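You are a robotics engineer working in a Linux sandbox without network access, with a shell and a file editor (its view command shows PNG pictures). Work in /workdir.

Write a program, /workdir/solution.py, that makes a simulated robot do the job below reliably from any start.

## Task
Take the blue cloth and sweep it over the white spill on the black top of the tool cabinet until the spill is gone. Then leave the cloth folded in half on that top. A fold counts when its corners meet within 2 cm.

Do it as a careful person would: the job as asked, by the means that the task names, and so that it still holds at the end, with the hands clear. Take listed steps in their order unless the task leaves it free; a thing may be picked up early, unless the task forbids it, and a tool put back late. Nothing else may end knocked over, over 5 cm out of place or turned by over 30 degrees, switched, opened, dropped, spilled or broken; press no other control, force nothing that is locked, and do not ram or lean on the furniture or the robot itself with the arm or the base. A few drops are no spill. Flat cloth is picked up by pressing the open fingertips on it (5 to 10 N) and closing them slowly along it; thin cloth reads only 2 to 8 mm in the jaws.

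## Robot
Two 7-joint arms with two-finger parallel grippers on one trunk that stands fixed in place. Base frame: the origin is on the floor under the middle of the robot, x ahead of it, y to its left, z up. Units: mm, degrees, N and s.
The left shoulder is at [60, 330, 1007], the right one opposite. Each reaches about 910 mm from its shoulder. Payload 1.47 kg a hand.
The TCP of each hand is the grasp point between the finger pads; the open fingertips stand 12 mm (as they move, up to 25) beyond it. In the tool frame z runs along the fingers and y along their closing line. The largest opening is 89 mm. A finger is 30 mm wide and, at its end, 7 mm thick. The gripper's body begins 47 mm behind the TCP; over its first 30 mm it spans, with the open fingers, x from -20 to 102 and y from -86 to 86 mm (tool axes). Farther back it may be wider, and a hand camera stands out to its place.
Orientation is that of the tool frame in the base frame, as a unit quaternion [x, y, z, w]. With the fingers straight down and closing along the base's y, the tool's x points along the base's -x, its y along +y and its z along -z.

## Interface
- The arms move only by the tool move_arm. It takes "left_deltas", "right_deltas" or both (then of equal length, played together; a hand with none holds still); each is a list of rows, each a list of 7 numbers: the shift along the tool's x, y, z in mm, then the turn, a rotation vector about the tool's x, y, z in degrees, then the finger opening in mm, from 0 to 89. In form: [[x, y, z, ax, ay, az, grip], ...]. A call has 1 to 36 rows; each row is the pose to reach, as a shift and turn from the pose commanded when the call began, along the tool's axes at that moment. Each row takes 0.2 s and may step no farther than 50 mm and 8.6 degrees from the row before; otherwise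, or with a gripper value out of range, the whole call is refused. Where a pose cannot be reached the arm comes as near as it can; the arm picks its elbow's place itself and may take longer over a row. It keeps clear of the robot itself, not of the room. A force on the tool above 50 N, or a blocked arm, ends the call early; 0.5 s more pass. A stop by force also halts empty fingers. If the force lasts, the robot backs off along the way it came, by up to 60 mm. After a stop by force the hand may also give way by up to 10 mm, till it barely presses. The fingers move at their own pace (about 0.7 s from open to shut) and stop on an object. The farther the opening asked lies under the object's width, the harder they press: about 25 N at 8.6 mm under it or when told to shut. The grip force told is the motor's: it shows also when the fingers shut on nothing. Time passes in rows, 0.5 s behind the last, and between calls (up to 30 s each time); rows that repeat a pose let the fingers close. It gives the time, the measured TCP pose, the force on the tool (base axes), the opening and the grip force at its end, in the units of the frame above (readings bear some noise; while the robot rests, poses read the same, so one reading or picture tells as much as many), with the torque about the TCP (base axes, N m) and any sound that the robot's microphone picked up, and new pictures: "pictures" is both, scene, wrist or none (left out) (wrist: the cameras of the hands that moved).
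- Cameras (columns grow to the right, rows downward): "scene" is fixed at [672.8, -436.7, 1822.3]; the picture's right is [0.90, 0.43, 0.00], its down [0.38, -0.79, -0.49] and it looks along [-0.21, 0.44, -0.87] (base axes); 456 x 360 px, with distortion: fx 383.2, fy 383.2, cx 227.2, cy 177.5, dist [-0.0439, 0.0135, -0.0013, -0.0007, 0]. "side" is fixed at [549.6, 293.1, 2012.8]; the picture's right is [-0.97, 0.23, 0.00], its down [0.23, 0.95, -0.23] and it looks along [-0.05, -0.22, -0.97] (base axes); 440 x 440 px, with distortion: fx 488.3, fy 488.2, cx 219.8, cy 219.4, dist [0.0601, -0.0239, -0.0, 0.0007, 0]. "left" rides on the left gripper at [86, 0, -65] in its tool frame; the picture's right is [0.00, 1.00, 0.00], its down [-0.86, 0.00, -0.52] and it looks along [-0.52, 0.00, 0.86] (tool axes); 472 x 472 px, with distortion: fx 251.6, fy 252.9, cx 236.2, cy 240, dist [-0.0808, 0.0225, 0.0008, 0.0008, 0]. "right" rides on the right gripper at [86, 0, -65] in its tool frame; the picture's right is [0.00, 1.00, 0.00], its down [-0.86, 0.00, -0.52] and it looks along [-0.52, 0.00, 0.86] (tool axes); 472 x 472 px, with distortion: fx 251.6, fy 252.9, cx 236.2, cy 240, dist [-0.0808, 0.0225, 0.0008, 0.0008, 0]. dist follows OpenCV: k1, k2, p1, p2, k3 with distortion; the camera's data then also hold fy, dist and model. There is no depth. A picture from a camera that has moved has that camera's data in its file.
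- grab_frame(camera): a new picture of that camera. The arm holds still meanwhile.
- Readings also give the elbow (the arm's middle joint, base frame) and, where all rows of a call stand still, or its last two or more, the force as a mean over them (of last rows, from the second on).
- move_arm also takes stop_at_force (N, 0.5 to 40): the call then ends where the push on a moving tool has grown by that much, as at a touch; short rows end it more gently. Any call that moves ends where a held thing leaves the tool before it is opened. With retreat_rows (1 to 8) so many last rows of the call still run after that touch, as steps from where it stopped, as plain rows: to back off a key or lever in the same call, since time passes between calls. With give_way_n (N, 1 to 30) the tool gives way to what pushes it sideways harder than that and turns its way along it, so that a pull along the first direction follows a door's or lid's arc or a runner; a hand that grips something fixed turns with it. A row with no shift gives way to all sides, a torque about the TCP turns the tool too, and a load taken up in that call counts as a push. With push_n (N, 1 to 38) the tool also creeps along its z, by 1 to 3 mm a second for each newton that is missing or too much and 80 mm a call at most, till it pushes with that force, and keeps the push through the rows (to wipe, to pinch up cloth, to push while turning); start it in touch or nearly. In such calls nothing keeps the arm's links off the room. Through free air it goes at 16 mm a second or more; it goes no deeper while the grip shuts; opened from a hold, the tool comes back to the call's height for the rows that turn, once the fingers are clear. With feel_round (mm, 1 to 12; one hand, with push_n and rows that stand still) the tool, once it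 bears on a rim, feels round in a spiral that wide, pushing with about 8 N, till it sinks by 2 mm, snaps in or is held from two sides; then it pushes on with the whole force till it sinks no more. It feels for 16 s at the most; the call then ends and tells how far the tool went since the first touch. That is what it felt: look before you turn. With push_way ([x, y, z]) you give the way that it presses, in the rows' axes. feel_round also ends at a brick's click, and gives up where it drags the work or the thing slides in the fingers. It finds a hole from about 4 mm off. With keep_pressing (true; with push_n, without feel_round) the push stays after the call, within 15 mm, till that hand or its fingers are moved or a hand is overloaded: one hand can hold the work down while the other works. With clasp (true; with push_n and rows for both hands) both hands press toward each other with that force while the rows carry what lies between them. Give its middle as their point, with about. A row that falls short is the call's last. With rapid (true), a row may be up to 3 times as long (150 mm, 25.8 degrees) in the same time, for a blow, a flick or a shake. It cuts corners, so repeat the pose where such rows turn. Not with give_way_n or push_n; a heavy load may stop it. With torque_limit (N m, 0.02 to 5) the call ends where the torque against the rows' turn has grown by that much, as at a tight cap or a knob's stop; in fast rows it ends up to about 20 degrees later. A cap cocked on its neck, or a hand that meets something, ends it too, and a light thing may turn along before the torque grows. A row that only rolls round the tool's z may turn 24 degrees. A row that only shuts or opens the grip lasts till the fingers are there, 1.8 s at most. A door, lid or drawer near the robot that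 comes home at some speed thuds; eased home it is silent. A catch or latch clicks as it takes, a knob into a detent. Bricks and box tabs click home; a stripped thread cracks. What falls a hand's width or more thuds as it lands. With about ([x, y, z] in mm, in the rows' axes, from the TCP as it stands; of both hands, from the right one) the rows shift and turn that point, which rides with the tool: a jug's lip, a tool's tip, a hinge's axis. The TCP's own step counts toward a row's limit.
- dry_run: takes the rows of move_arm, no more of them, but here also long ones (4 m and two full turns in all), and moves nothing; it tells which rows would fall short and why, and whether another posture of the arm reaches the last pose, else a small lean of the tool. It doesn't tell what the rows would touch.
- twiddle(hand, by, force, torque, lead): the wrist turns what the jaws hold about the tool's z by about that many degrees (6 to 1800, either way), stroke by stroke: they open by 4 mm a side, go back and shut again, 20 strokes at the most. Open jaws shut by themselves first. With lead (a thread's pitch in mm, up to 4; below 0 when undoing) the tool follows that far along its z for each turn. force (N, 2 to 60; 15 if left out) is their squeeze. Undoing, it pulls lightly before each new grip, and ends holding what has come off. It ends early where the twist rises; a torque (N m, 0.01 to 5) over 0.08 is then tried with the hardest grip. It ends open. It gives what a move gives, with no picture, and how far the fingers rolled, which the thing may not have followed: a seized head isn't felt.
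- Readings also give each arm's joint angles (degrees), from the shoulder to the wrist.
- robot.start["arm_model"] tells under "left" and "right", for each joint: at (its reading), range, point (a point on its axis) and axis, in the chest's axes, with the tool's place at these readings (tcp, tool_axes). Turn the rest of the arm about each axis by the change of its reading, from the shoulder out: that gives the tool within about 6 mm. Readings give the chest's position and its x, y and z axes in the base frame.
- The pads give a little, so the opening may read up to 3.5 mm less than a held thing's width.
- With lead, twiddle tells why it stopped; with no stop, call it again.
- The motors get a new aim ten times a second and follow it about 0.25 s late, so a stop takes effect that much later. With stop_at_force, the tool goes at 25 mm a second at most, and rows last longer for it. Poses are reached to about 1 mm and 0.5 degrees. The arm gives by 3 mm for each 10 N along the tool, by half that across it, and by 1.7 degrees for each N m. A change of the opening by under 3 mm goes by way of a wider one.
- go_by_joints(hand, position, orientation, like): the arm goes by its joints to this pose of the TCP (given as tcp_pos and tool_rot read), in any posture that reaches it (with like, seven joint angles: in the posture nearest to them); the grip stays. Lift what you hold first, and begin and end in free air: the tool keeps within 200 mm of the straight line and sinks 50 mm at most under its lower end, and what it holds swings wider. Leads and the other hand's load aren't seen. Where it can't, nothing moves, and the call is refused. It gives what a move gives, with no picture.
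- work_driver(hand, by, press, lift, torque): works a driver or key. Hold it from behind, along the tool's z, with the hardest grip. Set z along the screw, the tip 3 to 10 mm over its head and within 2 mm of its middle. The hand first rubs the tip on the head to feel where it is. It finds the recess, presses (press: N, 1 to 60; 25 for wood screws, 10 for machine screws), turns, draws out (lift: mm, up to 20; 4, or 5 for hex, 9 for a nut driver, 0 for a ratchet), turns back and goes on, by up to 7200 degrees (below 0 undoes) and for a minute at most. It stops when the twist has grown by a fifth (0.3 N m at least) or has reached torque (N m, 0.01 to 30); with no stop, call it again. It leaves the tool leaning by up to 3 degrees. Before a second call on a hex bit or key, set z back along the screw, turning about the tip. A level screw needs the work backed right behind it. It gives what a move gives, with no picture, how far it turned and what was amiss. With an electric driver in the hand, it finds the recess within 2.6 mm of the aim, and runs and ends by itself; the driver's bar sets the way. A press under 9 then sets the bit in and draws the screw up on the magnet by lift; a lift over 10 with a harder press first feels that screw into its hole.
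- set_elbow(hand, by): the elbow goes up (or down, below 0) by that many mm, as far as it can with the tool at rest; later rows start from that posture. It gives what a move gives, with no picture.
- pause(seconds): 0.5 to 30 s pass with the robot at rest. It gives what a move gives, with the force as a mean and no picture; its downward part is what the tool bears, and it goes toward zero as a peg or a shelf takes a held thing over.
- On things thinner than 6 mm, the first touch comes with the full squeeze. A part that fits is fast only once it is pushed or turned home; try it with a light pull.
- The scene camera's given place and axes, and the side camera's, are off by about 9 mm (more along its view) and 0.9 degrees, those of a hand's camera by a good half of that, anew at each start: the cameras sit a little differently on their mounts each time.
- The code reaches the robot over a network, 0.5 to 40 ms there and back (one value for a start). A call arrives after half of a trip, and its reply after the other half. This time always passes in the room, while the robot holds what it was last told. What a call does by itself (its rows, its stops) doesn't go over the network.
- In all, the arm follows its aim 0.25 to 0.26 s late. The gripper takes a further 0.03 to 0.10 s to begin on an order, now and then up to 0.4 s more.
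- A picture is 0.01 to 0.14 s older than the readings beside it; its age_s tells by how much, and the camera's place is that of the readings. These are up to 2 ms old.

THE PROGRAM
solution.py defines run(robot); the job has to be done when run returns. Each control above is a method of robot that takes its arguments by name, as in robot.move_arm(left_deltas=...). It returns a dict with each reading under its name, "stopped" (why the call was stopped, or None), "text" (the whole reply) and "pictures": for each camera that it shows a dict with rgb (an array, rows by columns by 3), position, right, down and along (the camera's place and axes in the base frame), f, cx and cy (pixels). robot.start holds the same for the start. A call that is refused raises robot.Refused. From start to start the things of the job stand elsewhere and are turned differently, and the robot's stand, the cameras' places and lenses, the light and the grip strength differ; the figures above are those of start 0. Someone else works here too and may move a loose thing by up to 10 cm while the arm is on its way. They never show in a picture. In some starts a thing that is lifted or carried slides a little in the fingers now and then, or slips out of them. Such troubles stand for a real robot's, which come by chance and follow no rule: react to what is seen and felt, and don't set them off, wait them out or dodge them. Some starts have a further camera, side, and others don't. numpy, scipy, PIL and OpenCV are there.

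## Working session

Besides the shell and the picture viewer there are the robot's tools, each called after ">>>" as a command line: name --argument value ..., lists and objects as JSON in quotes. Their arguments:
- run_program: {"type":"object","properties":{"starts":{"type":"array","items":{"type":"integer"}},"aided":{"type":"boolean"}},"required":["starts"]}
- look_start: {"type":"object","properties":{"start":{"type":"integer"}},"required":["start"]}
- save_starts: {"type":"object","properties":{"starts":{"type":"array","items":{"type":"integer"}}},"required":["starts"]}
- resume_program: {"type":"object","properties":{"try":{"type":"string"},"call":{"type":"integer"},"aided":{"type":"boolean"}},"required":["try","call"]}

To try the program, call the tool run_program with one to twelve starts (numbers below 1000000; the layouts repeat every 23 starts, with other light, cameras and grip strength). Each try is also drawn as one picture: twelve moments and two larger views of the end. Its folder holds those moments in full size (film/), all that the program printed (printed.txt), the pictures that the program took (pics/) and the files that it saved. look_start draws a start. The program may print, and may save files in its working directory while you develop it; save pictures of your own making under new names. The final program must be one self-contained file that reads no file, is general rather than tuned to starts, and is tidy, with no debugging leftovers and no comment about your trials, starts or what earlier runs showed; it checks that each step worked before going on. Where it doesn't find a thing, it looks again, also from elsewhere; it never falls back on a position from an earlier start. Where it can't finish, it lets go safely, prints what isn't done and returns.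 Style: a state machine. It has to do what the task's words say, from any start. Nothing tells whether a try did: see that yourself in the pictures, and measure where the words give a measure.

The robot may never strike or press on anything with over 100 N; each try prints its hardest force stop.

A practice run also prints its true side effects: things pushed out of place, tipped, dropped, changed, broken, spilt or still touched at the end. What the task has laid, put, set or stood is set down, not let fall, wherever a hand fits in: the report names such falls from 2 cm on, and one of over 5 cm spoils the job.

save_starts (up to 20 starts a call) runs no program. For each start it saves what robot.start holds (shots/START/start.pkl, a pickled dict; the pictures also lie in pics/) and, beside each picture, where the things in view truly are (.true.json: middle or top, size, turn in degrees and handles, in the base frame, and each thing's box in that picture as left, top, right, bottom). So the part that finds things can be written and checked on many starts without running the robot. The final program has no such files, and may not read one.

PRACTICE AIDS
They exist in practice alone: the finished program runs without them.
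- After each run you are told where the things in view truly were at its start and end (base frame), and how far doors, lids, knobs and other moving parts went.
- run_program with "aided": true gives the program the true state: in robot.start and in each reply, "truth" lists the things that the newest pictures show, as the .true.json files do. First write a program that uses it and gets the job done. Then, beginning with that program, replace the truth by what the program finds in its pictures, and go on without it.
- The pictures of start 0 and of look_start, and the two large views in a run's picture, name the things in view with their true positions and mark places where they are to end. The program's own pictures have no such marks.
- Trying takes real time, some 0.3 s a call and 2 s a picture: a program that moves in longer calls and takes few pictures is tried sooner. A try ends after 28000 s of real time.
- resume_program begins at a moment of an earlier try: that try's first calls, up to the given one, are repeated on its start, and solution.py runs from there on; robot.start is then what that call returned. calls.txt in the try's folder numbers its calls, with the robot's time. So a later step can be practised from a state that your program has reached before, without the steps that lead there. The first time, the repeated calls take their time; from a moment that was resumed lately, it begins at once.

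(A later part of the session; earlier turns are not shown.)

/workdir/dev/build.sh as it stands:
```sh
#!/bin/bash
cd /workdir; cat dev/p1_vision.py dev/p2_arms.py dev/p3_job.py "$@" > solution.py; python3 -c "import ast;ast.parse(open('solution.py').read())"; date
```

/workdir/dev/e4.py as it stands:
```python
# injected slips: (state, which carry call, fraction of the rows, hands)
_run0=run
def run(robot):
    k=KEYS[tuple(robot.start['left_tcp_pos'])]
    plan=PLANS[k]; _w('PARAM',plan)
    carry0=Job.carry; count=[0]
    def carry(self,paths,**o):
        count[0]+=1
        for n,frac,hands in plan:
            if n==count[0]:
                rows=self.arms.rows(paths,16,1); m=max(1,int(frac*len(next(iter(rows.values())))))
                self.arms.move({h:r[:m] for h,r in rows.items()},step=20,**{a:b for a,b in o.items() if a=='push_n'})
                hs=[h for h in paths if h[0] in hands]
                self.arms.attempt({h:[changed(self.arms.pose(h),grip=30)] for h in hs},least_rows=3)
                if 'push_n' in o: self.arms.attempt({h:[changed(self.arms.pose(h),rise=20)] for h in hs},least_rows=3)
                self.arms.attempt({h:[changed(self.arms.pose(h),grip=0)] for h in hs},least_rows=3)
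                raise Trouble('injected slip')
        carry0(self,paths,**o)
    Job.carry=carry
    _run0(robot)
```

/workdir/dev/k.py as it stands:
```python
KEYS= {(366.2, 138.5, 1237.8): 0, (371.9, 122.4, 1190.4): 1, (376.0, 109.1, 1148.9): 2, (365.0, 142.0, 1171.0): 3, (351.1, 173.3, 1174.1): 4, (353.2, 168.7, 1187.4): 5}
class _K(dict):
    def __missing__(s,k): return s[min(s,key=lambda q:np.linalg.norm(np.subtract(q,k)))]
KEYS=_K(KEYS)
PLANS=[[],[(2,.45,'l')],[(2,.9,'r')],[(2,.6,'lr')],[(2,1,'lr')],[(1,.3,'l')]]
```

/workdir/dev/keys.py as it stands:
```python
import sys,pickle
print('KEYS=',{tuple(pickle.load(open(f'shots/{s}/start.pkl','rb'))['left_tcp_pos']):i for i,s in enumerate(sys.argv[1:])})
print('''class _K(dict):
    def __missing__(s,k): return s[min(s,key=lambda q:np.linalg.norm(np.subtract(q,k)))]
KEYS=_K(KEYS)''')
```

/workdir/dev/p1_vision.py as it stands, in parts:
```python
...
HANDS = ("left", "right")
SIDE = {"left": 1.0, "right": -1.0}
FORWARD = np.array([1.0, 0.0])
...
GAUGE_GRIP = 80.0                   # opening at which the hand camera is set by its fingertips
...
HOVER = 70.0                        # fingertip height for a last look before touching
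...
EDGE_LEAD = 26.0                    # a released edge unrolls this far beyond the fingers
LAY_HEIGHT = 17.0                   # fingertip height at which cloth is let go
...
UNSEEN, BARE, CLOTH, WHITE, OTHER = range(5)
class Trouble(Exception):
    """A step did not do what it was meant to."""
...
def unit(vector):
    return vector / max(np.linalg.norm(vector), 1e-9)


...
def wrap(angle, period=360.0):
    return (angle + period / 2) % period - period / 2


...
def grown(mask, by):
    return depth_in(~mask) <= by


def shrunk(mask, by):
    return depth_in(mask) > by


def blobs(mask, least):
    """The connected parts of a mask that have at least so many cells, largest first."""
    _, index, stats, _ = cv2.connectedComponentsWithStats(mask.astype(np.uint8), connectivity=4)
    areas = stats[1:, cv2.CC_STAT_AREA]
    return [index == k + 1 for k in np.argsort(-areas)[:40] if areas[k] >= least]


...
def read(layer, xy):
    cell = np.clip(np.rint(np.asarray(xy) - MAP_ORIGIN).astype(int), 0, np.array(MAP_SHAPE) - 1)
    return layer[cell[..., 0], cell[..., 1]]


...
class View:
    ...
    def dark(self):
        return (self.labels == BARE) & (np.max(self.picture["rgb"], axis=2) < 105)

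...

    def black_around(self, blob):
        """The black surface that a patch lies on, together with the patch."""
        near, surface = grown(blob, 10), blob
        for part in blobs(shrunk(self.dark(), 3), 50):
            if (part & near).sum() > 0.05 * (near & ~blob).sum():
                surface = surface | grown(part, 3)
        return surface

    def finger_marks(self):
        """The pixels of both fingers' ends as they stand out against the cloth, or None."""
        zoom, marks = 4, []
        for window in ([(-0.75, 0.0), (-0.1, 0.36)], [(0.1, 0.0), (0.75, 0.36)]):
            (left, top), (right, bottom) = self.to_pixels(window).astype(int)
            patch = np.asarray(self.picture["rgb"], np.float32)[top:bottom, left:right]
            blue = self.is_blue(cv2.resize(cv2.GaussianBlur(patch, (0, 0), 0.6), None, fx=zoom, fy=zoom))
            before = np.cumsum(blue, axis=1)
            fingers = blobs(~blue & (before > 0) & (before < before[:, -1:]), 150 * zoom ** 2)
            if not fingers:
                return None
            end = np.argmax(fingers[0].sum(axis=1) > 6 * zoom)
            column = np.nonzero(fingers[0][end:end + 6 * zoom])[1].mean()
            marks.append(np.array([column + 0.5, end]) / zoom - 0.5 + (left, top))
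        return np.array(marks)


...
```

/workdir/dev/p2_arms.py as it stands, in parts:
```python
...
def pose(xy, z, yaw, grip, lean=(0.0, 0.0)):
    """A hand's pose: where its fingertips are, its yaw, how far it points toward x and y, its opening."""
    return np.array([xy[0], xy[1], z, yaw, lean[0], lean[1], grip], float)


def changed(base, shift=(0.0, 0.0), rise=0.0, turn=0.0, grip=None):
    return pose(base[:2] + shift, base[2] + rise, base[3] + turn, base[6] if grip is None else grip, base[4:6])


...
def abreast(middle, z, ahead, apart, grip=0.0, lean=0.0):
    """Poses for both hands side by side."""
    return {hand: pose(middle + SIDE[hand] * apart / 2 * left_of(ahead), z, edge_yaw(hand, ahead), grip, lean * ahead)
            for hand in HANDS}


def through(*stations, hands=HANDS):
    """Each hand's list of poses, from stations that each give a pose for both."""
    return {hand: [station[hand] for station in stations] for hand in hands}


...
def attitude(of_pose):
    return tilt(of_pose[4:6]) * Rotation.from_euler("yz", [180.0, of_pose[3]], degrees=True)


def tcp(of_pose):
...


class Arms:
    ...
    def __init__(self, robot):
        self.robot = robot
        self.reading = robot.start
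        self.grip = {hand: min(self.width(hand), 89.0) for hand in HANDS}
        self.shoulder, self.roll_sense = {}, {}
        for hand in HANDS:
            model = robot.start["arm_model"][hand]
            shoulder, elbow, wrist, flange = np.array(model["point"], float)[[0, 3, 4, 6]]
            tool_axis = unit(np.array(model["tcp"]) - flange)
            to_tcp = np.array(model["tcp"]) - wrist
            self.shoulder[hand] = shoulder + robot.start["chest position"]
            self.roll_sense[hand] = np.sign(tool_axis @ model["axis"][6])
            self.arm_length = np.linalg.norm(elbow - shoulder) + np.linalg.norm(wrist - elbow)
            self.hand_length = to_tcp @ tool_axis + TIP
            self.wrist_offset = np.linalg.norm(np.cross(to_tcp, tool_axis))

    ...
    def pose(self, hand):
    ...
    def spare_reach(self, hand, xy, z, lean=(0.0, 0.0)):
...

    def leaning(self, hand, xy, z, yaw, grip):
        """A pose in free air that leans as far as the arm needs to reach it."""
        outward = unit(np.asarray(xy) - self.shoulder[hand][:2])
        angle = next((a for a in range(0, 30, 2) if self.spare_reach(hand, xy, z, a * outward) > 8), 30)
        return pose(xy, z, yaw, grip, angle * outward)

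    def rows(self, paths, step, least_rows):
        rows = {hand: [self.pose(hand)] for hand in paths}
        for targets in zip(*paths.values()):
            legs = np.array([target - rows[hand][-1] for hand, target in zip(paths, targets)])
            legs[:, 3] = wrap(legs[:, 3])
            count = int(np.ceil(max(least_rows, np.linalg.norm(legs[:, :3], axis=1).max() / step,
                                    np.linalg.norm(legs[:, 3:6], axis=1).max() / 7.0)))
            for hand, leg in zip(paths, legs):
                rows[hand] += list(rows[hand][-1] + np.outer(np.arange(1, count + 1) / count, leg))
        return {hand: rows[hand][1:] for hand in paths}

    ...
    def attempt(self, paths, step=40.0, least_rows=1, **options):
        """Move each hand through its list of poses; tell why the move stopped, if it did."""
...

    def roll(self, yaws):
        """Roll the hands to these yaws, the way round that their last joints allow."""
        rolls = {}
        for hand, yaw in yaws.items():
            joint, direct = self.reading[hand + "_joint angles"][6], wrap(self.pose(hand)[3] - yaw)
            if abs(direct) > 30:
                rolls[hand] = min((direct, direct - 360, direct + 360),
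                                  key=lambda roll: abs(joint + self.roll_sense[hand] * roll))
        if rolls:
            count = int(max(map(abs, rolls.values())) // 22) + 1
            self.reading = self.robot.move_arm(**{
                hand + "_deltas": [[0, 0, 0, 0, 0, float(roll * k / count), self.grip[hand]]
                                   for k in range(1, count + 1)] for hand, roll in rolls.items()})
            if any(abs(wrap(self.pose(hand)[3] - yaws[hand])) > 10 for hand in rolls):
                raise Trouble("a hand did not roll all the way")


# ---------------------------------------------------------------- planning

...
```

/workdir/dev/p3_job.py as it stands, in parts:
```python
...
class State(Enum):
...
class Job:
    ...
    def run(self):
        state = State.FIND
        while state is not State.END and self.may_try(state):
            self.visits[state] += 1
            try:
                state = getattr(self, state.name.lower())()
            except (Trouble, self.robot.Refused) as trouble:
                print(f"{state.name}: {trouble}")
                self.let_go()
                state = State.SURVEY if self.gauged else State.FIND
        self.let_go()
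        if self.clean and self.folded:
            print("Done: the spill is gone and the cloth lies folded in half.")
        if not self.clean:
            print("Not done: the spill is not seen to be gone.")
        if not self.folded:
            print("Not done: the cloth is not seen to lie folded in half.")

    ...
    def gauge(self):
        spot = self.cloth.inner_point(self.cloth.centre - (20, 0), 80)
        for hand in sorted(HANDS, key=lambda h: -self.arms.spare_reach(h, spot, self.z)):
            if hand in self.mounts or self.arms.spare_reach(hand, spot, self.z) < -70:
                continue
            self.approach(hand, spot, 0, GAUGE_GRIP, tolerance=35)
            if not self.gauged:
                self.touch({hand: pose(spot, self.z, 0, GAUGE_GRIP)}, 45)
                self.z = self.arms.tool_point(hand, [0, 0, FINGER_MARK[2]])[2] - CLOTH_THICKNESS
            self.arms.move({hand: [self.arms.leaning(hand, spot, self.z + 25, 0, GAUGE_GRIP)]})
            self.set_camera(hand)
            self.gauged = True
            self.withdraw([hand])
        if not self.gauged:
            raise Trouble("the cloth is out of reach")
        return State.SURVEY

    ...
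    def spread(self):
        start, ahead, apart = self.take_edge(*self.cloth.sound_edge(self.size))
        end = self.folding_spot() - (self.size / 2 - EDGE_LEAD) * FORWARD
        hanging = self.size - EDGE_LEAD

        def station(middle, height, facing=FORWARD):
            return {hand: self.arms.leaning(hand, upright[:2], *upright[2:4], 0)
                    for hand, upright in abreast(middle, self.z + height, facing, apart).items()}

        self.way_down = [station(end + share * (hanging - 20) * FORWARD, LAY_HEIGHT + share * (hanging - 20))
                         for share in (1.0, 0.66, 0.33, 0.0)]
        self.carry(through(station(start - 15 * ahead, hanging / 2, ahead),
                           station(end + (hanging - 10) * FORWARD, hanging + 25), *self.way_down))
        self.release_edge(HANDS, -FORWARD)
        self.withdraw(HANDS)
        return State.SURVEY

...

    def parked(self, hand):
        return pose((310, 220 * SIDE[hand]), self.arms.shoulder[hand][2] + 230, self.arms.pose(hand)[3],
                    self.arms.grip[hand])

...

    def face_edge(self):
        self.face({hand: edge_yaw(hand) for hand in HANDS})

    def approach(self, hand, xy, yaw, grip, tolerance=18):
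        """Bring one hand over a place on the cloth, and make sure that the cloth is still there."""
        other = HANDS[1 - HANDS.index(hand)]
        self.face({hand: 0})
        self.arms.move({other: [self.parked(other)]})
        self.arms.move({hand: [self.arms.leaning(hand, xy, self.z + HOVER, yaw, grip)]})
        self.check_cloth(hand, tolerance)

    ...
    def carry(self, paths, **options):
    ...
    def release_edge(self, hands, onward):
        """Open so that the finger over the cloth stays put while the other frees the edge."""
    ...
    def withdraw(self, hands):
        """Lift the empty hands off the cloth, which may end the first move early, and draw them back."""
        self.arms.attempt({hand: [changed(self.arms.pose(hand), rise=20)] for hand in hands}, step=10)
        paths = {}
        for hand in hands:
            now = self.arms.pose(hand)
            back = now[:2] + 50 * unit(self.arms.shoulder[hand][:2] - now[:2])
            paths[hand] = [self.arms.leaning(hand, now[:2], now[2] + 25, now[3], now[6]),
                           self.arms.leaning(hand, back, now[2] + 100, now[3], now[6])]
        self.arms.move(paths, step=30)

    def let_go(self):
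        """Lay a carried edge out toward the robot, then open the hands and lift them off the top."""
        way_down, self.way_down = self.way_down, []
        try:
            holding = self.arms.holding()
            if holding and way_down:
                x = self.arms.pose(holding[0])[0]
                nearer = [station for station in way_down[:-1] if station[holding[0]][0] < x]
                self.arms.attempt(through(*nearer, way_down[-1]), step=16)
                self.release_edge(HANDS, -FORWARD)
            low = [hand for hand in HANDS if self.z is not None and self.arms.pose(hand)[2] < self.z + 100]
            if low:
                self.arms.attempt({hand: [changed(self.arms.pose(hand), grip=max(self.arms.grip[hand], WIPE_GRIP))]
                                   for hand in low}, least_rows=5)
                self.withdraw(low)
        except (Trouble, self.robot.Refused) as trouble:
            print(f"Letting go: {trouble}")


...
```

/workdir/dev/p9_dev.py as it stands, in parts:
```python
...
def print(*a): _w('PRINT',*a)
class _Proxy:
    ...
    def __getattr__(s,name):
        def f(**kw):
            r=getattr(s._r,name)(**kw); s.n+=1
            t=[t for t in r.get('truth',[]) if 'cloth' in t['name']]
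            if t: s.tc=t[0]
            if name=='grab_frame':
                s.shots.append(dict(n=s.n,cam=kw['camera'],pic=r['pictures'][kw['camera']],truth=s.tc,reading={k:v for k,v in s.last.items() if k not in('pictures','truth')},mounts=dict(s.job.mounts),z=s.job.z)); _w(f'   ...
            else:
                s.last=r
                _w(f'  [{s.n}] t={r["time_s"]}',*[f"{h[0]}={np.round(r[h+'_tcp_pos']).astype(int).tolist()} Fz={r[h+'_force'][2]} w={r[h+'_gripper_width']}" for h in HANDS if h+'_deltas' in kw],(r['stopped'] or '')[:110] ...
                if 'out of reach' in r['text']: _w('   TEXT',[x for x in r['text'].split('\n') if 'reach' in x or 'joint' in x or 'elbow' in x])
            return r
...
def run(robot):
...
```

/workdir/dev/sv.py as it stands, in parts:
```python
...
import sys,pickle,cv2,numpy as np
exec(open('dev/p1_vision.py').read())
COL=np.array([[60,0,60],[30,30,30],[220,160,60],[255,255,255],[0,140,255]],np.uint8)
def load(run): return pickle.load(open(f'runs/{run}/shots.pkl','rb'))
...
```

```bash
cd /workdir; python3 - <<'E'
p='dev/p1_vision.py'; s=open(p).read()
a=s.index('    def black_around'); b=s.index('    def finger_marks')
s=s[:a]+'''    def black_around(self, blob):
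        """The surface that a patch lies on, as far as it keeps its tint and darkness, together with the patch."""
        rgb = cv2.GaussianBlur(np.asarray(self.picture["rgb"], np.float32), (0, 0), 1.0)
        near, surface = grown(blob, 10) & ~blob, blob
        black = np.median(rgb[near & self.dark()], axis=0) + 1
        level = rgb.sum(axis=2) / black.sum()
        tint = np.ptp(rgb - level[..., None] * black, axis=2)
        alike = (tint < 12) & (level < 2 + 10 / black.mean()) & (self.labels != UNSEEN)
        for part in blobs(shrunk(alike, 3), 50):
            if (part & near).sum() > 0.05 * near.sum():
                surface = surface | grown(part, 3)
        return surface

'''+s[b:]
open(p,'w').write(s)
E
python3 - <<'E'
import pickle,numpy as np
st=pickle.load(open('shots/0/start.pkl','rb'))
for h in('left','right'): print(h,st['arm_model'][h]['range'])
for run in('012_start15','012_start16'):
    d=pickle.load(open(f'runs/{run}/shots.pkl','rb')); last=None
    for s in d['shots']:
        r=s['reading']
        if r['time_s']==last: continue
        last=r['time_s']; print(run[-2:],s['n'],*[f"{np.round(r[h+'_tcp_pos']).astype(int).tolist()} {np.round(r[h+'_joint angles']).astype(int).tolist()}" for h in('left','right')])
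E
```

```text
left [[-175.0, 175.0], [-116.0, 118.0], [-175.0, 175.0], [-3.0, 181.0], [-175.0, 175.0], [-95.0, 178.0], [-175.0, 175.0]]
right [[-175.0, 175.0], [-116.0, 118.0], [-175.0, 175.0], [-3.0, 181.0], [-175.0, 175.0], [-95.0, 178.0], [-175.0, 175.0]]
15 2 [419, 189, 1319] [49, -19, -14, 82, -17, 98, -149] [420, -111, 1323] [67, -10, -21, 72, -20, 101, -141]
15 6 [312, 220, 1266] [49, -26, -14, 89, -7, 116, -147] [538, -64, 1046] [57, 16, -34, 87, 9, 80, -157]
15 10 [312, 220, 1266] [49, -26, -14, 89, -7, 116, -147] [534, -67, 1008] [57, 15, -32, 94, 8, 73, -156]
15 15 [536, -64, 1056] [46, 32, -12, 58, 6, 90, -143] [310, -217, 1261] [60, -28, -20, 90, -10, 116, -141]
15 17 [534, -68, 1009] [49, 31, -14, 69, 7, 81, -144] [310, -217, 1261] [60, -28, -20, 90, -10, 116, -141]
15 21 [421, 189, 1319] [50, -19, -14, 82, -18, 98, -149] [421, -111, 1321] [61, -11, -17, 74, -18, 99, -142]
15 25 [540, -3, 1057] [46, 23, -15, 73, 6, 85, -149] [307, -220, 1261] [61, -29, -20, 91, -10, 117, -142]
15 28 [541, -7, 989] [48, 23, -17, 84, 7, 74, -149] [307, -220, 1261] [61, -29, -20, 91, -10, 117, -142]
15 38 [423, 188, 1317] [36, -18, -6, 82, -13, 97, -153] [418, -112, 1321] [61, -11, -17, 74, -19, 100, -141]
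15 43 [512, 38, 1155] [-27, 16, 75, 82, -24, 86, 137] [514, -125, 1155] [-7, -4, 32, 93, -3, 80, 116]
15 47 [422, 16, 1031] [-48, 7, 92, 106, -8, 74, 137] [421, -109, 1030] [-4, -13, 32, 118, 7, 73, 115]
15 65 [417, 190, 1321] [-28, 53, 152, 75, -82, 143, -116] [421, -110, 1320] [63, -10, -19, 73, -19, 100, -141]
15 73 [420, 189, 1322] [-44, 45, 144, 75, -66, 129, -121] [422, -108, 1317] [62, -10, -17, 73, -18, 100, -141]
15 78 [501, 32, 1154] [-109, -6, 144, 84, -4, 82, 125] [502, -128, 1154] [-6, -7, 31, 96, -2, 79, 114]
15 82 [407, 11, 1032] [-98, 2, 141, 108, -1, 74, 133] [409, -104, 1030] [-3, -14, 32, 119, 8, 73, 116]
15 89 [535, 5, 1034] [-103, -16, 134, 95, 6, 65, 117] [527, -116, 1036] [-6, -1, 32, 110, -6, 62, 122]
15 92 [570, 8, 1001] [-109, -22, 136, 93, 11, 60, 113] [563, -112, 1000] [-5, 7, 32, 107, -11, 57, 125]
15 97 [501, 30, 1156] [-97, -7, 130, 83, -2, 82, 124] [500, -126, 1154] [-5, -7, 30, 96, -2, 79, 115]
15 102 [418, 189, 1319] [-27, 53, 151, 75, -82, 143, -115] [419, -110, 1322] [61, -10, -16, 73, -19, 100, -141]
16 2 [422, 189, 1320] [47, -19, -12, 82, -16, 98, -150] [420, -112, 1317] [63, -11, -18, 75, -19, 99, -141]
16 6 [310, 222, 1262] [46, -27, -13, 91, -6, 116, -148] [568, -71, 1066] [49, 21, -30, 76, 11, 86, -159]
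16 10 [310, 222, 1263] [46, -27, -13, 91, -6, 116, -148] [566, -75, 1010] [49, 20, -27, 86, 9, 76, -160]
16 15 [566, -70, 1058] [44, 35, -10, 55, 6, 86, -144] [311, -218, 1263] [54, -27, -17, 90, -8, 116, -145]
16 17 [566, -74, 1008] [43, 39, -9, 55, 6, 86, -144] [311, -218, 1263] [54, -27, -17, 90, -8, 116, -145]
16 21 [422, 189, 1323] [48, -18, -13, 80, -17, 99, -150] [420, -112, 1320] [55, -11, -12, 74, -17, 99, -143]
16 25 [585, -5, 1051] [40, 34, -13, 57, 8, 90, -151] [311, -220, 1262] [55, -28, -17, 91, -9, 116, -144]
16 28 [585, -4, 989] [43, 31, -16, 72, 8, 78, -152] [311, -220, 1262] [55, -28, -17, 91, -9, 116, -144]
16 38 [417, 192, 1322] [32, -18, -3, 81, -11, 98, -154] [421, -112, 1321] [56, -10, -13, 73, -17, 100, -142]
16 43 [557, 61, 1155] [-21, 22, 69, 75, -29, 88, 134] [558, -96, 1152] [-9, 10, 42, 80, -13, 82, 122]
16 47 [468, 41, 1030] [-35, 15, 78, 102, -15, 76, 139] [474, -84, 1031] [-11, 1, 42, 105, -1, 74, 119]
16 65 [423, 192, 1320] [39, -18, -7, 81, -14, 97, -152] [420, -111, 1321] [54, -10, -11, 73, -17, 100, -143]
16 73 [421, 190, 1320] [-71, -42, 40, 79, 40, 109, 168] [420, -109, 1320] [51, -10, -8, 73, -16, 100, -143]
16 81 [421, 189, 1319] [-73, -44, 40, 79, 43, 110, 167] [418, -113, 1320] [51, -11, -8, 74, -16, 99, -143]
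16 89 [421, 190, 1320] [-77, -46, 38, 78, 46, 113, 165] [420, -110, 1321] [49, -10, -7, 73, -16, 100, -143]
```

```bash
cd /workdir; python3 - <<'E'
def rep(a,b):
    global s
    assert s.count(a)==1,(a,s.count(a)); s=s.replace(a,b)
def cut(a,b,new):
    global s
    i=s.index(a); j=s.index(b,i); s=s[:i]+new+s[j:]
p='dev/p2_arms.py'; s=open(p).read()
cut('    def leaning(','    def rows(','''    def within_reach(self, hand, target):
        """The pose, leaning away from the shoulder as far as the arm needs to reach it."""
        leans = target[4:6] + np.outer(np.arange(0, 31, 2), unit(target[:2] - self.shoulder[hand][:2]))
        lean = next((lean for lean in leans if self.spare_reach(hand, target[:2], target[2], lean) > 4), leans[-1])
        return pose(target[:2], target[2], target[3], target[6], lean)

''')
rep("legs = np.array([target - rows[hand][-1] for","legs = np.array([self.within_reach(hand, target) - rows[hand][-1] for")
cut('    def roll(','# ---------------------------------------------------------------- planning','''    def settle(self, hand, target):
        """Go to a pose in free air by the joints, in a posture like the one that the arm began in."""
        like = list(self.robot.start[hand + "_joint angles"])
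        like[6] = wrap(like[6] + self.roll_sense[hand] * (self.first_yaw[hand] - target[3]))
        self.reading = self.robot.go_by_joints(hand=hand, position=tcp(target).tolist(),
                                               orientation=attitude(target).as_quat().tolist(),
                                               like=[float(angle) for angle in like])
        if self.reading["stopped"] or abs(wrap(self.pose(hand)[3] - target[3])) > 10:
            raise Trouble(f"the {hand} hand did not turn all the way")


''')
rep("        self.shoulder, self.roll_sense = {}, {}\n","        self.first_yaw = {hand: self.pose(hand)[3] for hand in HANDS}\n        self.shoulder, self.roll_sense = {}, {}\n")
rep("def through(*stations, hands=HANDS):","def through(*stations):"); rep("for station in stations] for hand in hands}","for station in stations] for hand in HANDS}")
open(p,'w').write(s)
p='dev/p3_job.py'; s=open(p).read()
rep("self.arms.leaning(hand, spot, self.z + 25, 0, GAUGE_GRIP)","pose(spot, self.z + 25, 0, GAUGE_GRIP)")
rep("self.arms.leaning(hand, xy, self.z + HOVER, yaw, grip)","pose(xy, self.z + HOVER, yaw, grip)")
cut('''        hanging = self.size - EDGE_LEAD
''','''        self.release_edge(HANDS, -FORWARD)
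        self.withdraw''','''        run = self.size - EDGE_LEAD - LAY_HEIGHT
        self.way_down = [abreast(end + share * run * FORWARD, self.z + LAY_HEIGHT + share * run, FORWARD, apart)
                         for share in (1.0, 0.66, 0.33, 0.0)]
        self.carry(through(abreast(start - 15 * ahead, self.z + run / 2, ahead, apart),
                           abreast(end + (run + 8) * FORWARD, self.z + self.size, FORWARD, apart), *self.way_down))
''')
cut('    def parked(','    def face_edge','''    def parked(self, hand, yaw=None):
        yaw = self.arms.pose(hand)[3] if yaw is None else yaw
        return pose((330, 210 * SIDE[hand]), self.arms.shoulder[hand][2] + 230, yaw, self.arms.grip[hand])

    def park(self, yaws):
        """Bring both hands clear of the cabinet, and give them these yaws there."""
        self.arms.attempt({hand: [self.parked(hand)] for hand in HANDS})
        for hand, yaw in yaws.items():
            self.arms.settle(hand, self.parked(hand, yaw))

    def face(self, yaws):
        if any(abs(wrap(self.arms.pose(hand)[3] - yaw)) > 30 for hand, yaw in yaws.items()):
            self.park(yaws)

''')
rep('''            paths[hand] = [self.arms.leaning(hand, now[:2], now[2] + 25, now[3], now[6]),
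                           self.arms.leaning(hand, back, now[2] + 100, now[3], now[6])]
''','''            paths[hand] = [changed(now, rise=25), changed(now, back, 100)]
''')
rep("back = now[:2] + 50 * unit(","back = 50 * unit(")
rep('''                self.withdraw(low)
''','''                self.withdraw(low)
            self.park({hand: 0 for hand in HANDS})
''')
rep("then open the hands and lift them off the top.","then open the hands and take them away.")
rep('''        self.let_go()
        if self.clean and self.folded:''','''        if state is not State.END:
            self.let_go()
        if self.clean and self.folded:''')
open(p,'w').write(s)
p='dev/p9_dev.py'; s=open(p).read()
rep("for h in HANDS if h+'_deltas' in kw]","for h in HANDS if h+'_deltas' in kw or kw.get('hand')==h],*([name,r[kw['hand']+'_joint angles']] if 'hand' in kw else [])")
open(p,'w').write(s)
E
python3 dev/keys.py 16 19 21 22 23 24 > dev/k.py; echo "PLANS=[[(2,.9,'r')],[(2,1,'lr')],[(2,.9,'l')],[(2,.8,'lr')],[(3,.6,'r')],[(2,.65,'r')]]" >> dev/k.py; bash dev/build.sh dev/p9_dev.py dev/k.py dev/e4.py
```

```text
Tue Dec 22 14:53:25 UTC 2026
```

>>> run_program --starts '[16,19,21,22,23,24]' --aided true

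```text
start 16: the program ran to its end; ended at 240 s after 121 calls; force stops 0; side effects: none; picture: runs/013_start16/film.png
truly, at the start (base frame, mm): blue wiping cloth middle [592.0, -67.0, 963.0], its own corners [[487.0, 42.0, 963.0], [482.0, -166.0, 963.0], [691.0, -172.0, 963.0], [696.0, 35.0, 964.0]], 100% lying open; tool cabinet top top [650.0, 120.0, 960.0], turned -90.0 degrees; top tool cabinet drawer middle [551.0, 120.0, 872.0], slid to 0.0 (shut 0.0, open 375.0); red ink pad middle [534.0, 350.0, 967.0], turned -90.0 degrees; ink pad lid middle [607.0, 350.0, 974.0], turned to 170.0 degrees (shut 0.0, open 170.0); spray bottle trigger middle [757.0, -66.0, 1185.0], turned to -0.0 degrees (shut 0.0, open 20.0); second tool cabinet drawer middle [551.0, 120.0, 779.0], slid to 0.0 (shut 0.0, open 375.0); felt cleaning block middle [730.0, 250.0, 986.0], turned -90.0 degrees; spray bottle middle [770.0, -100.0, 1095.0], turned -70.0 degrees
truly, at the end (base frame, mm): blue wiping cloth middle [600.0, 0.0, 967.0], its own corners [[643.0, 107.0, 966.0], [653.0, -99.0, 963.0], [657.0, -98.0, 967.0], [648.0, 106.0, 972.0]], 53% lying open; tool cabinet top top [650.0, 120.0, 960.0], turned -90.0 degrees; spray bottle trigger middle [757.0, -66.0, 1185.0], turned to -0.0 degrees (shut 0.0, open 20.0); red ink pad middle [534.0, 350.0, 967.0], turned -90.0 degrees; ink pad lid middle [607.0, 350.0, 974.0], turned to 170.0 degrees (shut 0.0, open 170.0); spray bottle middle [770.0, -100.0, 1095.0], turned -70.0 degrees
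truly, parts that move: top tool cabinet drawer slides from 0 (shut) to 375 (open) mm: 0 at the start, 0 to 0 on the way, 0 at the end; ink pad lid turns from 0 (shut) to 170 (open) degrees: 170 at the start, 170 to 170 on the way, 170 at the end; spray bottle trigger turns from 0 (shut) to 20 (open) degrees: -0 at the start, -0 to -0 on the way, -0 at the end; second tool cabinet drawer slides from 0 (shut) to 375 (open) mm: 0 at the start, 0 to 0 on the way, 0 at the end; third tool cabinet drawer slides from 0 (shut) to 375 (open) mm: 0 at the start, 0 to 0 on the way, 0 at the end; fourth tool cabinet drawer slides from 0 (shut) to 375 (open) mm: 0 at the start, 0 to 0 on the way, 0 at the end

start 19: the program ran to its end; ended at 160 s after 77 calls; force stops 0; side effects: none; picture: runs/013_start19/film.png
truly, at the start (base frame, mm): blue wiping cloth middle [592.0, -67.0, 963.0], its own corners [[487.0, 42.0, 963.0], [482.0, -166.0, 963.0], [691.0, -172.0, 963.0], [696.0, 35.0, 964.0]], 100% lying open; tool cabinet top top [650.0, 120.0, 960.0], turned -90.0 degrees; red ink pad middle [534.0, 350.0, 967.0], turned -90.0 degrees; top tool cabinet drawer middle [551.0, 120.0, 872.0], slid to 0.0 (shut 0.0, open 375.0); ink pad lid middle [607.0, 350.0, 974.0], turned to 170.0 degrees (shut 0.0, open 170.0); spray bottle trigger middle [757.0, -66.0, 1185.0], turned to -0.0 degrees (shut 0.0, open 20.0); spray bottle middle [770.0, -100.0, 1095.0], turned -70.0 degrees; second tool cabinet drawer middle [551.0, 120.0, 779.0], slid to 0.0 (shut 0.0, open 375.0)
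truly, at the end (base frame, mm): blue wiping cloth middle [607.0, -17.0, 966.0], its own corners [[646.0, 89.0, 974.0], [650.0, -118.0, 974.0], [666.0, -116.0, 963.0], [660.0, 91.0, 964.0]], 56% lying open; tool cabinet top top [650.0, 120.0, 960.0], turned -90.0 degrees; spray bottle trigger middle [757.0, -66.0, 1185.0], turned to -0.0 degrees (shut 0.0, open 20.0); red ink pad middle [534.0, 350.0, 967.0], turned -90.0 degrees; ink pad lid middle [607.0, 350.0, 974.0], turned to 170.0 degrees (shut 0.0, open 170.0); spray bottle middle [770.0, -100.0, 1095.0], turned -70.0 degrees
truly, parts that move: top tool cabinet drawer slides from 0 (shut) to 375 (open) mm: 0 at the start, 0 to 0 on the way, 0 at the end; ink pad lid turns from 0 (shut) to 170 (open) degrees: 170 at the start, 170 to 170 on the way, 170 at the end; spray bottle trigger turns from 0 (shut) to 20 (open) degrees: -0 at the start, -0 to -0 on the way, -0 at the end; second tool cabinet drawer slides from 0 (shut) to 375 (open) mm: 0 at the start, 0 to 0 on the way, 0 at the end; third tool cabinet drawer slides from 0 (shut) to 375 (open) mm: 0 at the start, 0 to 0 on the way, 0 at the end

start 21: the program ran to its end; ended at 332 s after 169 calls; force stops 0; side effects: none; picture: runs/013_start21/film.png
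truly, at the start (base frame, mm): blue wiping cloth middle [592.0, -67.0, 963.0], its own corners [[487.0, 42.0, 963.0], [482.0, -166.0, 963.0], [691.0, -172.0, 963.0], [696.0, 35.0, 964.0]], 100% lying open; tool cabinet top top [650.0, 120.0, 960.0], turned -90.0 degrees; red ink pad middle [534.0, 350.0, 967.0], turned -90.0 degrees; spray bottle trigger middle [757.0, -66.0, 1185.0], turned to -0.0 degrees (shut 0.0, open 20.0); top tool cabinet drawer middle [551.0, 120.0, 872.0], slid to 0.0 (shut 0.0, open 375.0); ink pad lid middle [607.0, 350.0, 974.0], turned to 170.0 degrees (shut 0.0, open 170.0); spray bottle middle [770.0, -100.0, 1095.0], turned -70.0 degrees
truly, at the end (base frame, mm): blue wiping cloth middle [607.0, 21.0, 969.0], its own corners [[617.0, -82.0, 963.0], [657.0, -80.0, 977.0], [649.0, 124.0, 968.0], [657.0, 118.0, 963.0]], 49% lying open; tool cabinet top top [650.0, 120.0, 960.0], turned -90.0 degrees; spray bottle trigger middle [757.0, -66.0, 1185.0], turned to -0.0 degrees (shut 0.0, open 20.0); red ink pad middle [534.0, 350.0, 967.0], turned -90.0 degrees; ink pad lid middle [607.0, 350.0, 974.0], turned to 170.0 degrees (shut 0.0, open 170.0); spray bottle middle [770.0, -100.0, 1095.0], turned -70.0 degrees
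truly, parts that move: spray bottle trigger turns from 0 (shut) to 20 (open) degrees: -0 at the start, -0 to -0 on the way, -0 at the end; top tool cabinet drawer slides from 0 (shut) to 375 (open) mm: 0 at the start, 0 to 0 on the way, 0 at the end; ink pad lid turns from 0 (shut) to 170 (open) degrees: 170 at the start, 170 to 170 on the way, 170 at the end; second tool cabinet drawer slides from 0 (shut) to 375 (open) mm: 0 at the start, 0 to 0 on the way, 0 at the end; third tool cabinet drawer slides from 0 (shut) to 375 (open) mm: 0 at the start, 0 to 0 on the way, 0 at the end; fourth tool cabinet drawer slides from 0 (shut) to 375 (open) mm: 0 at the start, 0 to 0 on the way, 0 at the end

start 22: the program ran to its end; ended at 239 s after 118 calls; force stops 0; side effects: none; picture: runs/013_start22/film.png
truly, at the start (base frame, mm): blue wiping cloth middle [542.0, -67.0, 963.0], its own corners [[437.0, 42.0, 963.0], [432.0, -165.0, 963.0], [641.0, -172.0, 963.0], [646.0, 35.0, 964.0]], 100% lying open; tool cabinet top top [600.0, 120.0, 960.0], turned -90.0 degrees; red ink pad middle [484.0, 350.0, 967.0], turned -90.0 degrees; ink pad lid middle [557.0, 350.0, 974.0], turned to 170.0 degrees (shut 0.0, open 170.0); top tool cabinet drawer middle [501.0, 120.0, 872.0], slid to 0.0 (shut 0.0, open 375.0); spray bottle trigger middle [707.0, -66.0, 1185.0], turned to -0.0 degrees (shut 0.0, open 20.0); spray bottle middle [720.0, -100.0, 1095.0], turned -70.0 degrees; felt cleaning block middle [723.0, 140.0, 986.0], turned -90.0 degrees
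truly, at the end (base frame, mm): blue wiping cloth middle [551.0, 7.0, 967.0], its own corners [[595.0, 113.0, 965.0], [602.0, -93.0, 964.0], [607.0, -91.0, 967.0], [600.0, 114.0, 970.0]], 54% lying open; tool cabinet top top [600.0, 120.0, 960.0], turned -90.0 degrees; spray bottle trigger middle [707.0, -66.0, 1185.0], turned to -0.0 degrees (shut 0.0, open 20.0); red ink pad middle [484.0, 350.0, 967.0], turned -90.0 degrees; spray bottle middle [720.0, -100.0, 1095.0], turned -70.0 degrees; ink pad lid middle [557.0, 350.0, 974.0], turned to 170.0 degrees (shut 0.0, open 170.0)
truly, parts that move: ink pad lid turns from 0 (shut) to 170 (open) degrees: 170 at the start, 170 to 170 on the way, 170 at the end; top tool cabinet drawer slides from 0 (shut) to 375 (open) mm: 0 at the start, 0 to 0 on the way, 0 at the end; spray bottle trigger turns from 0 (shut) to 20 (open) degrees: -0 at the start, -0 to -0 on the way, -0 at the end; second tool cabinet drawer slides from 0 (shut) to 375 (open) mm: 0 at the start, 0 to 0 on the way, 0 at the end; third tool cabinet drawer slides from 0 (shut) to 375 (open) mm: 0 at the start, 0 to 0 on the way, 0 at the end

start 23: the program ran to its end; ended at 252 s after 124 calls; force stops 0; side effects: none; picture: runs/013_start23/film.png
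truly, at the start (base frame, mm): blue wiping cloth middle [542.0, -67.0, 963.0], its own corners [[437.0, 42.0, 963.0], [432.0, -165.0, 963.0], [641.0, -172.0, 963.0], [646.0, 35.0, 964.0]], 100% lying open; tool cabinet top top [600.0, 120.0, 960.0], turned -90.0 degrees; spray bottle trigger middle [707.0, -66.0, 1185.0], turned to -0.0 degrees (shut 0.0, open 20.0); red ink pad middle [484.0, 350.0, 967.0], turned -90.0 degrees; top tool cabinet drawer middle [501.0, 120.0, 872.0], slid to 0.0 (shut 0.0, open 375.0); ink pad lid middle [557.0, 350.0, 974.0], turned to 170.0 degrees (shut 0.0, open 170.0); spray bottle middle [720.0, -100.0, 1095.0], turned -70.0 degrees; felt cleaning block middle [725.0, 140.0, 986.0], turned -90.0 degrees
truly, at the end (base frame, mm): blue wiping cloth middle [563.0, 0.0, 967.0], its own corners [[610.0, 105.0, 966.0], [611.0, -101.0, 964.0], [619.0, -100.0, 967.0], [613.0, 105.0, 973.0]], 54% lying open; tool cabinet top top [600.0, 120.0, 960.0], turned -90.0 degrees; spray bottle trigger middle [707.0, -66.0, 1185.0], turned to -0.0 degrees (shut 0.0, open 20.0); red ink pad middle [484.0, 350.0, 967.0], turned -90.0 degrees; spray bottle middle [720.0, -100.0, 1095.0], turned -70.0 degrees; ink pad lid middle [557.0, 350.0, 974.0], turned to 170.0 degrees (shut 0.0, open 170.0)
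truly, parts that move: spray bottle trigger turns from 0 (shut) to 20 (open) degrees: -0 at the start, -0 to -0 on the way, -0 at the end; top tool cabinet drawer slides from 0 (shut) to 375 (open) mm: 0 at the start, 0 to 0 on the way, 0 at the end; ink pad lid turns from 0 (shut) to 170 (open) degrees: 170 at the start, 170 to 170 on the way, 170 at the end

start 24: the program ran to its end; ended at 189 s after 99 calls; force stops 0; side effects: none; picture: runs/013_start24/film.png
truly, at the start (base frame, mm): blue wiping cloth middle [592.0, -17.0, 963.0], its own corners [[487.0, 92.0, 963.0], [482.0, -116.0, 963.0], [691.0, -122.0, 963.0], [696.0, 85.0, 964.0]], 100% lying open; tool cabinet top top [650.0, 170.0, 960.0], turned -90.0 degrees; red ink pad middle [534.0, 400.0, 967.0], turned -90.0 degrees; top tool cabinet drawer middle [551.0, 170.0, 872.0], slid to 0.0 (shut 0.0, open 375.0); ink pad lid middle [607.0, 400.0, 974.0], turned to 170.0 degrees (shut 0.0, open 170.0); spray bottle trigger middle [757.0, -16.0, 1185.0], turned to -0.0 degrees (shut 0.0, open 20.0)
truly, at the end (base frame, mm): blue wiping cloth middle [602.0, -1.0, 966.0], its own corners [[647.0, 107.0, 975.0], [657.0, -98.0, 975.0], [654.0, -102.0, 963.0], [648.0, 106.0, 964.0]], 52% lying open; tool cabinet top top [650.0, 170.0, 960.0], turned -90.0 degrees; spray bottle trigger middle [757.0, -16.0, 1185.0], turned to -0.0 degrees (shut 0.0, open 20.0); red ink pad middle [534.0, 400.0, 967.0], turned -90.0 degrees; spray bottle middle [770.0, -50.0, 1095.0], turned -70.0 degrees; ink pad lid middle [607.0, 400.0, 974.0], turned to 170.0 degrees (shut 0.0, open 170.0)
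truly, parts that move: top tool cabinet drawer slides from 0 (shut) to 375 (open) mm: 0 at the start, 0 to 0 on the way, 0 at the end; ink pad lid turns from 0 (shut) to 170 (open) degrees: 170 at the start, 170 to 170 on the way, 170 at the end; spray bottle trigger turns from 0 (shut) to 20 (open) degrees: -0 at the start, -0 to -0 on the way, -0 at the end; second tool cabinet drawer slides from 0 (shut) to 375 (open) mm: 0 at the start, 0 to 0 on the way, 0 at the end; third tool cabinet drawer slides from 0 (shut) to 375 (open) mm: 0 at the start, 0 to 0 on the way, 0 at the end; fourth tool cabinet drawer slides from 0 (shut) to 375 (open) mm: 0 at the start, 0 to 0 on the way, 0 at the end
```

```bash
cd /workdir; python3 dev/ls.py 013
```

```text
013_start16 ["PARAM [(2, 0.9, 'r')]"] fin gau sur tak wip sur ins fol let sur tur spr sur ins fol ins sur 
     PRINT FOLD: injected slip
    gaps [[-5, 1, -6], [-4, -1, -4]] [7.9, 5.7] ['239.8'] sides [214. 109. 205. 109.] area 23988 ang 2.9 [112, 94, 113, 98] spill est ['5.64'] PRINT Done: 
013_start19 ["PARAM [(2, 1, 'lr')]"] fin gau sur tak wip sur ins fol let sur ins sur 
     PRINT FOLD: injected slip
    gaps [[-14, -2, 10], [-16, -2, 11]] [17.3, 19.5] ['159.5'] sides [208. 109. 210. 109.] area 24257 ang 2.7 [112, 101, 101, 98] spill est ['4.75'] PRINT Done: 
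013_start21 ["PARAM [(2, 0.9, 'l')]"] fin gau sur tak wip sur ins fol let sur tur tur tur tur spr sur pla sur ins fol ins sur 
     PRINT FOLD: injected slip
    gaps [[-40, -2, -14], [-8, 6, 5]] [42.4, 11.2] ['332.0'] sides [210. 100. 192. 104.] area 22002 ang 2.5 [89, 118, 99, 128] spill est ['19.0'] PRINT Done: 
013_start22 ["PARAM [(2, 0.8, 'lr')]"] fin gau sur tak wip sur ins fol let sur tur spr sur ins fol ins sur 
     PRINT FOLD: injected slip
    gaps [[-5, -1, -5], [-5, -2, -3]] [7.1, 6.2] ['238.7'] sides [213. 108. 202. 109.] area 23835 ang 2.1 [103, 104, 118, 110] spill est ['4.28'] PRINT Done: 
013_start23 ["PARAM [(3, 0.6, 'r')]"] fin gau sur tak wip sur ins fol let sur tur spr sur ins fol ins sur 
     PRINT FOLD: injected slip
    gaps [[-3, 0, -7], [-8, -1, -3]] [7.6, 8.6] ['251.7'] sides [212. 107. 203. 109.] area 23518 ang 1.4 [95, 92, 115, 104] spill est ['3.89'] PRINT Done: 
013_start24 ["PARAM [(2, 0.65, 'r')]"] fin gau sur tak wip sur ins fol let sur ins fol ins sur 
     PRINT FOLD: injected slip
    gaps [[-1, 1, 11], [3, 4, 12]] [11.1, 13.0] ['188.9'] sides [210. 109. 200. 107.] area 22737 ang 3.2 [104, 109, 121, 92] spill est ['2.79'] PRINT Done: 
```

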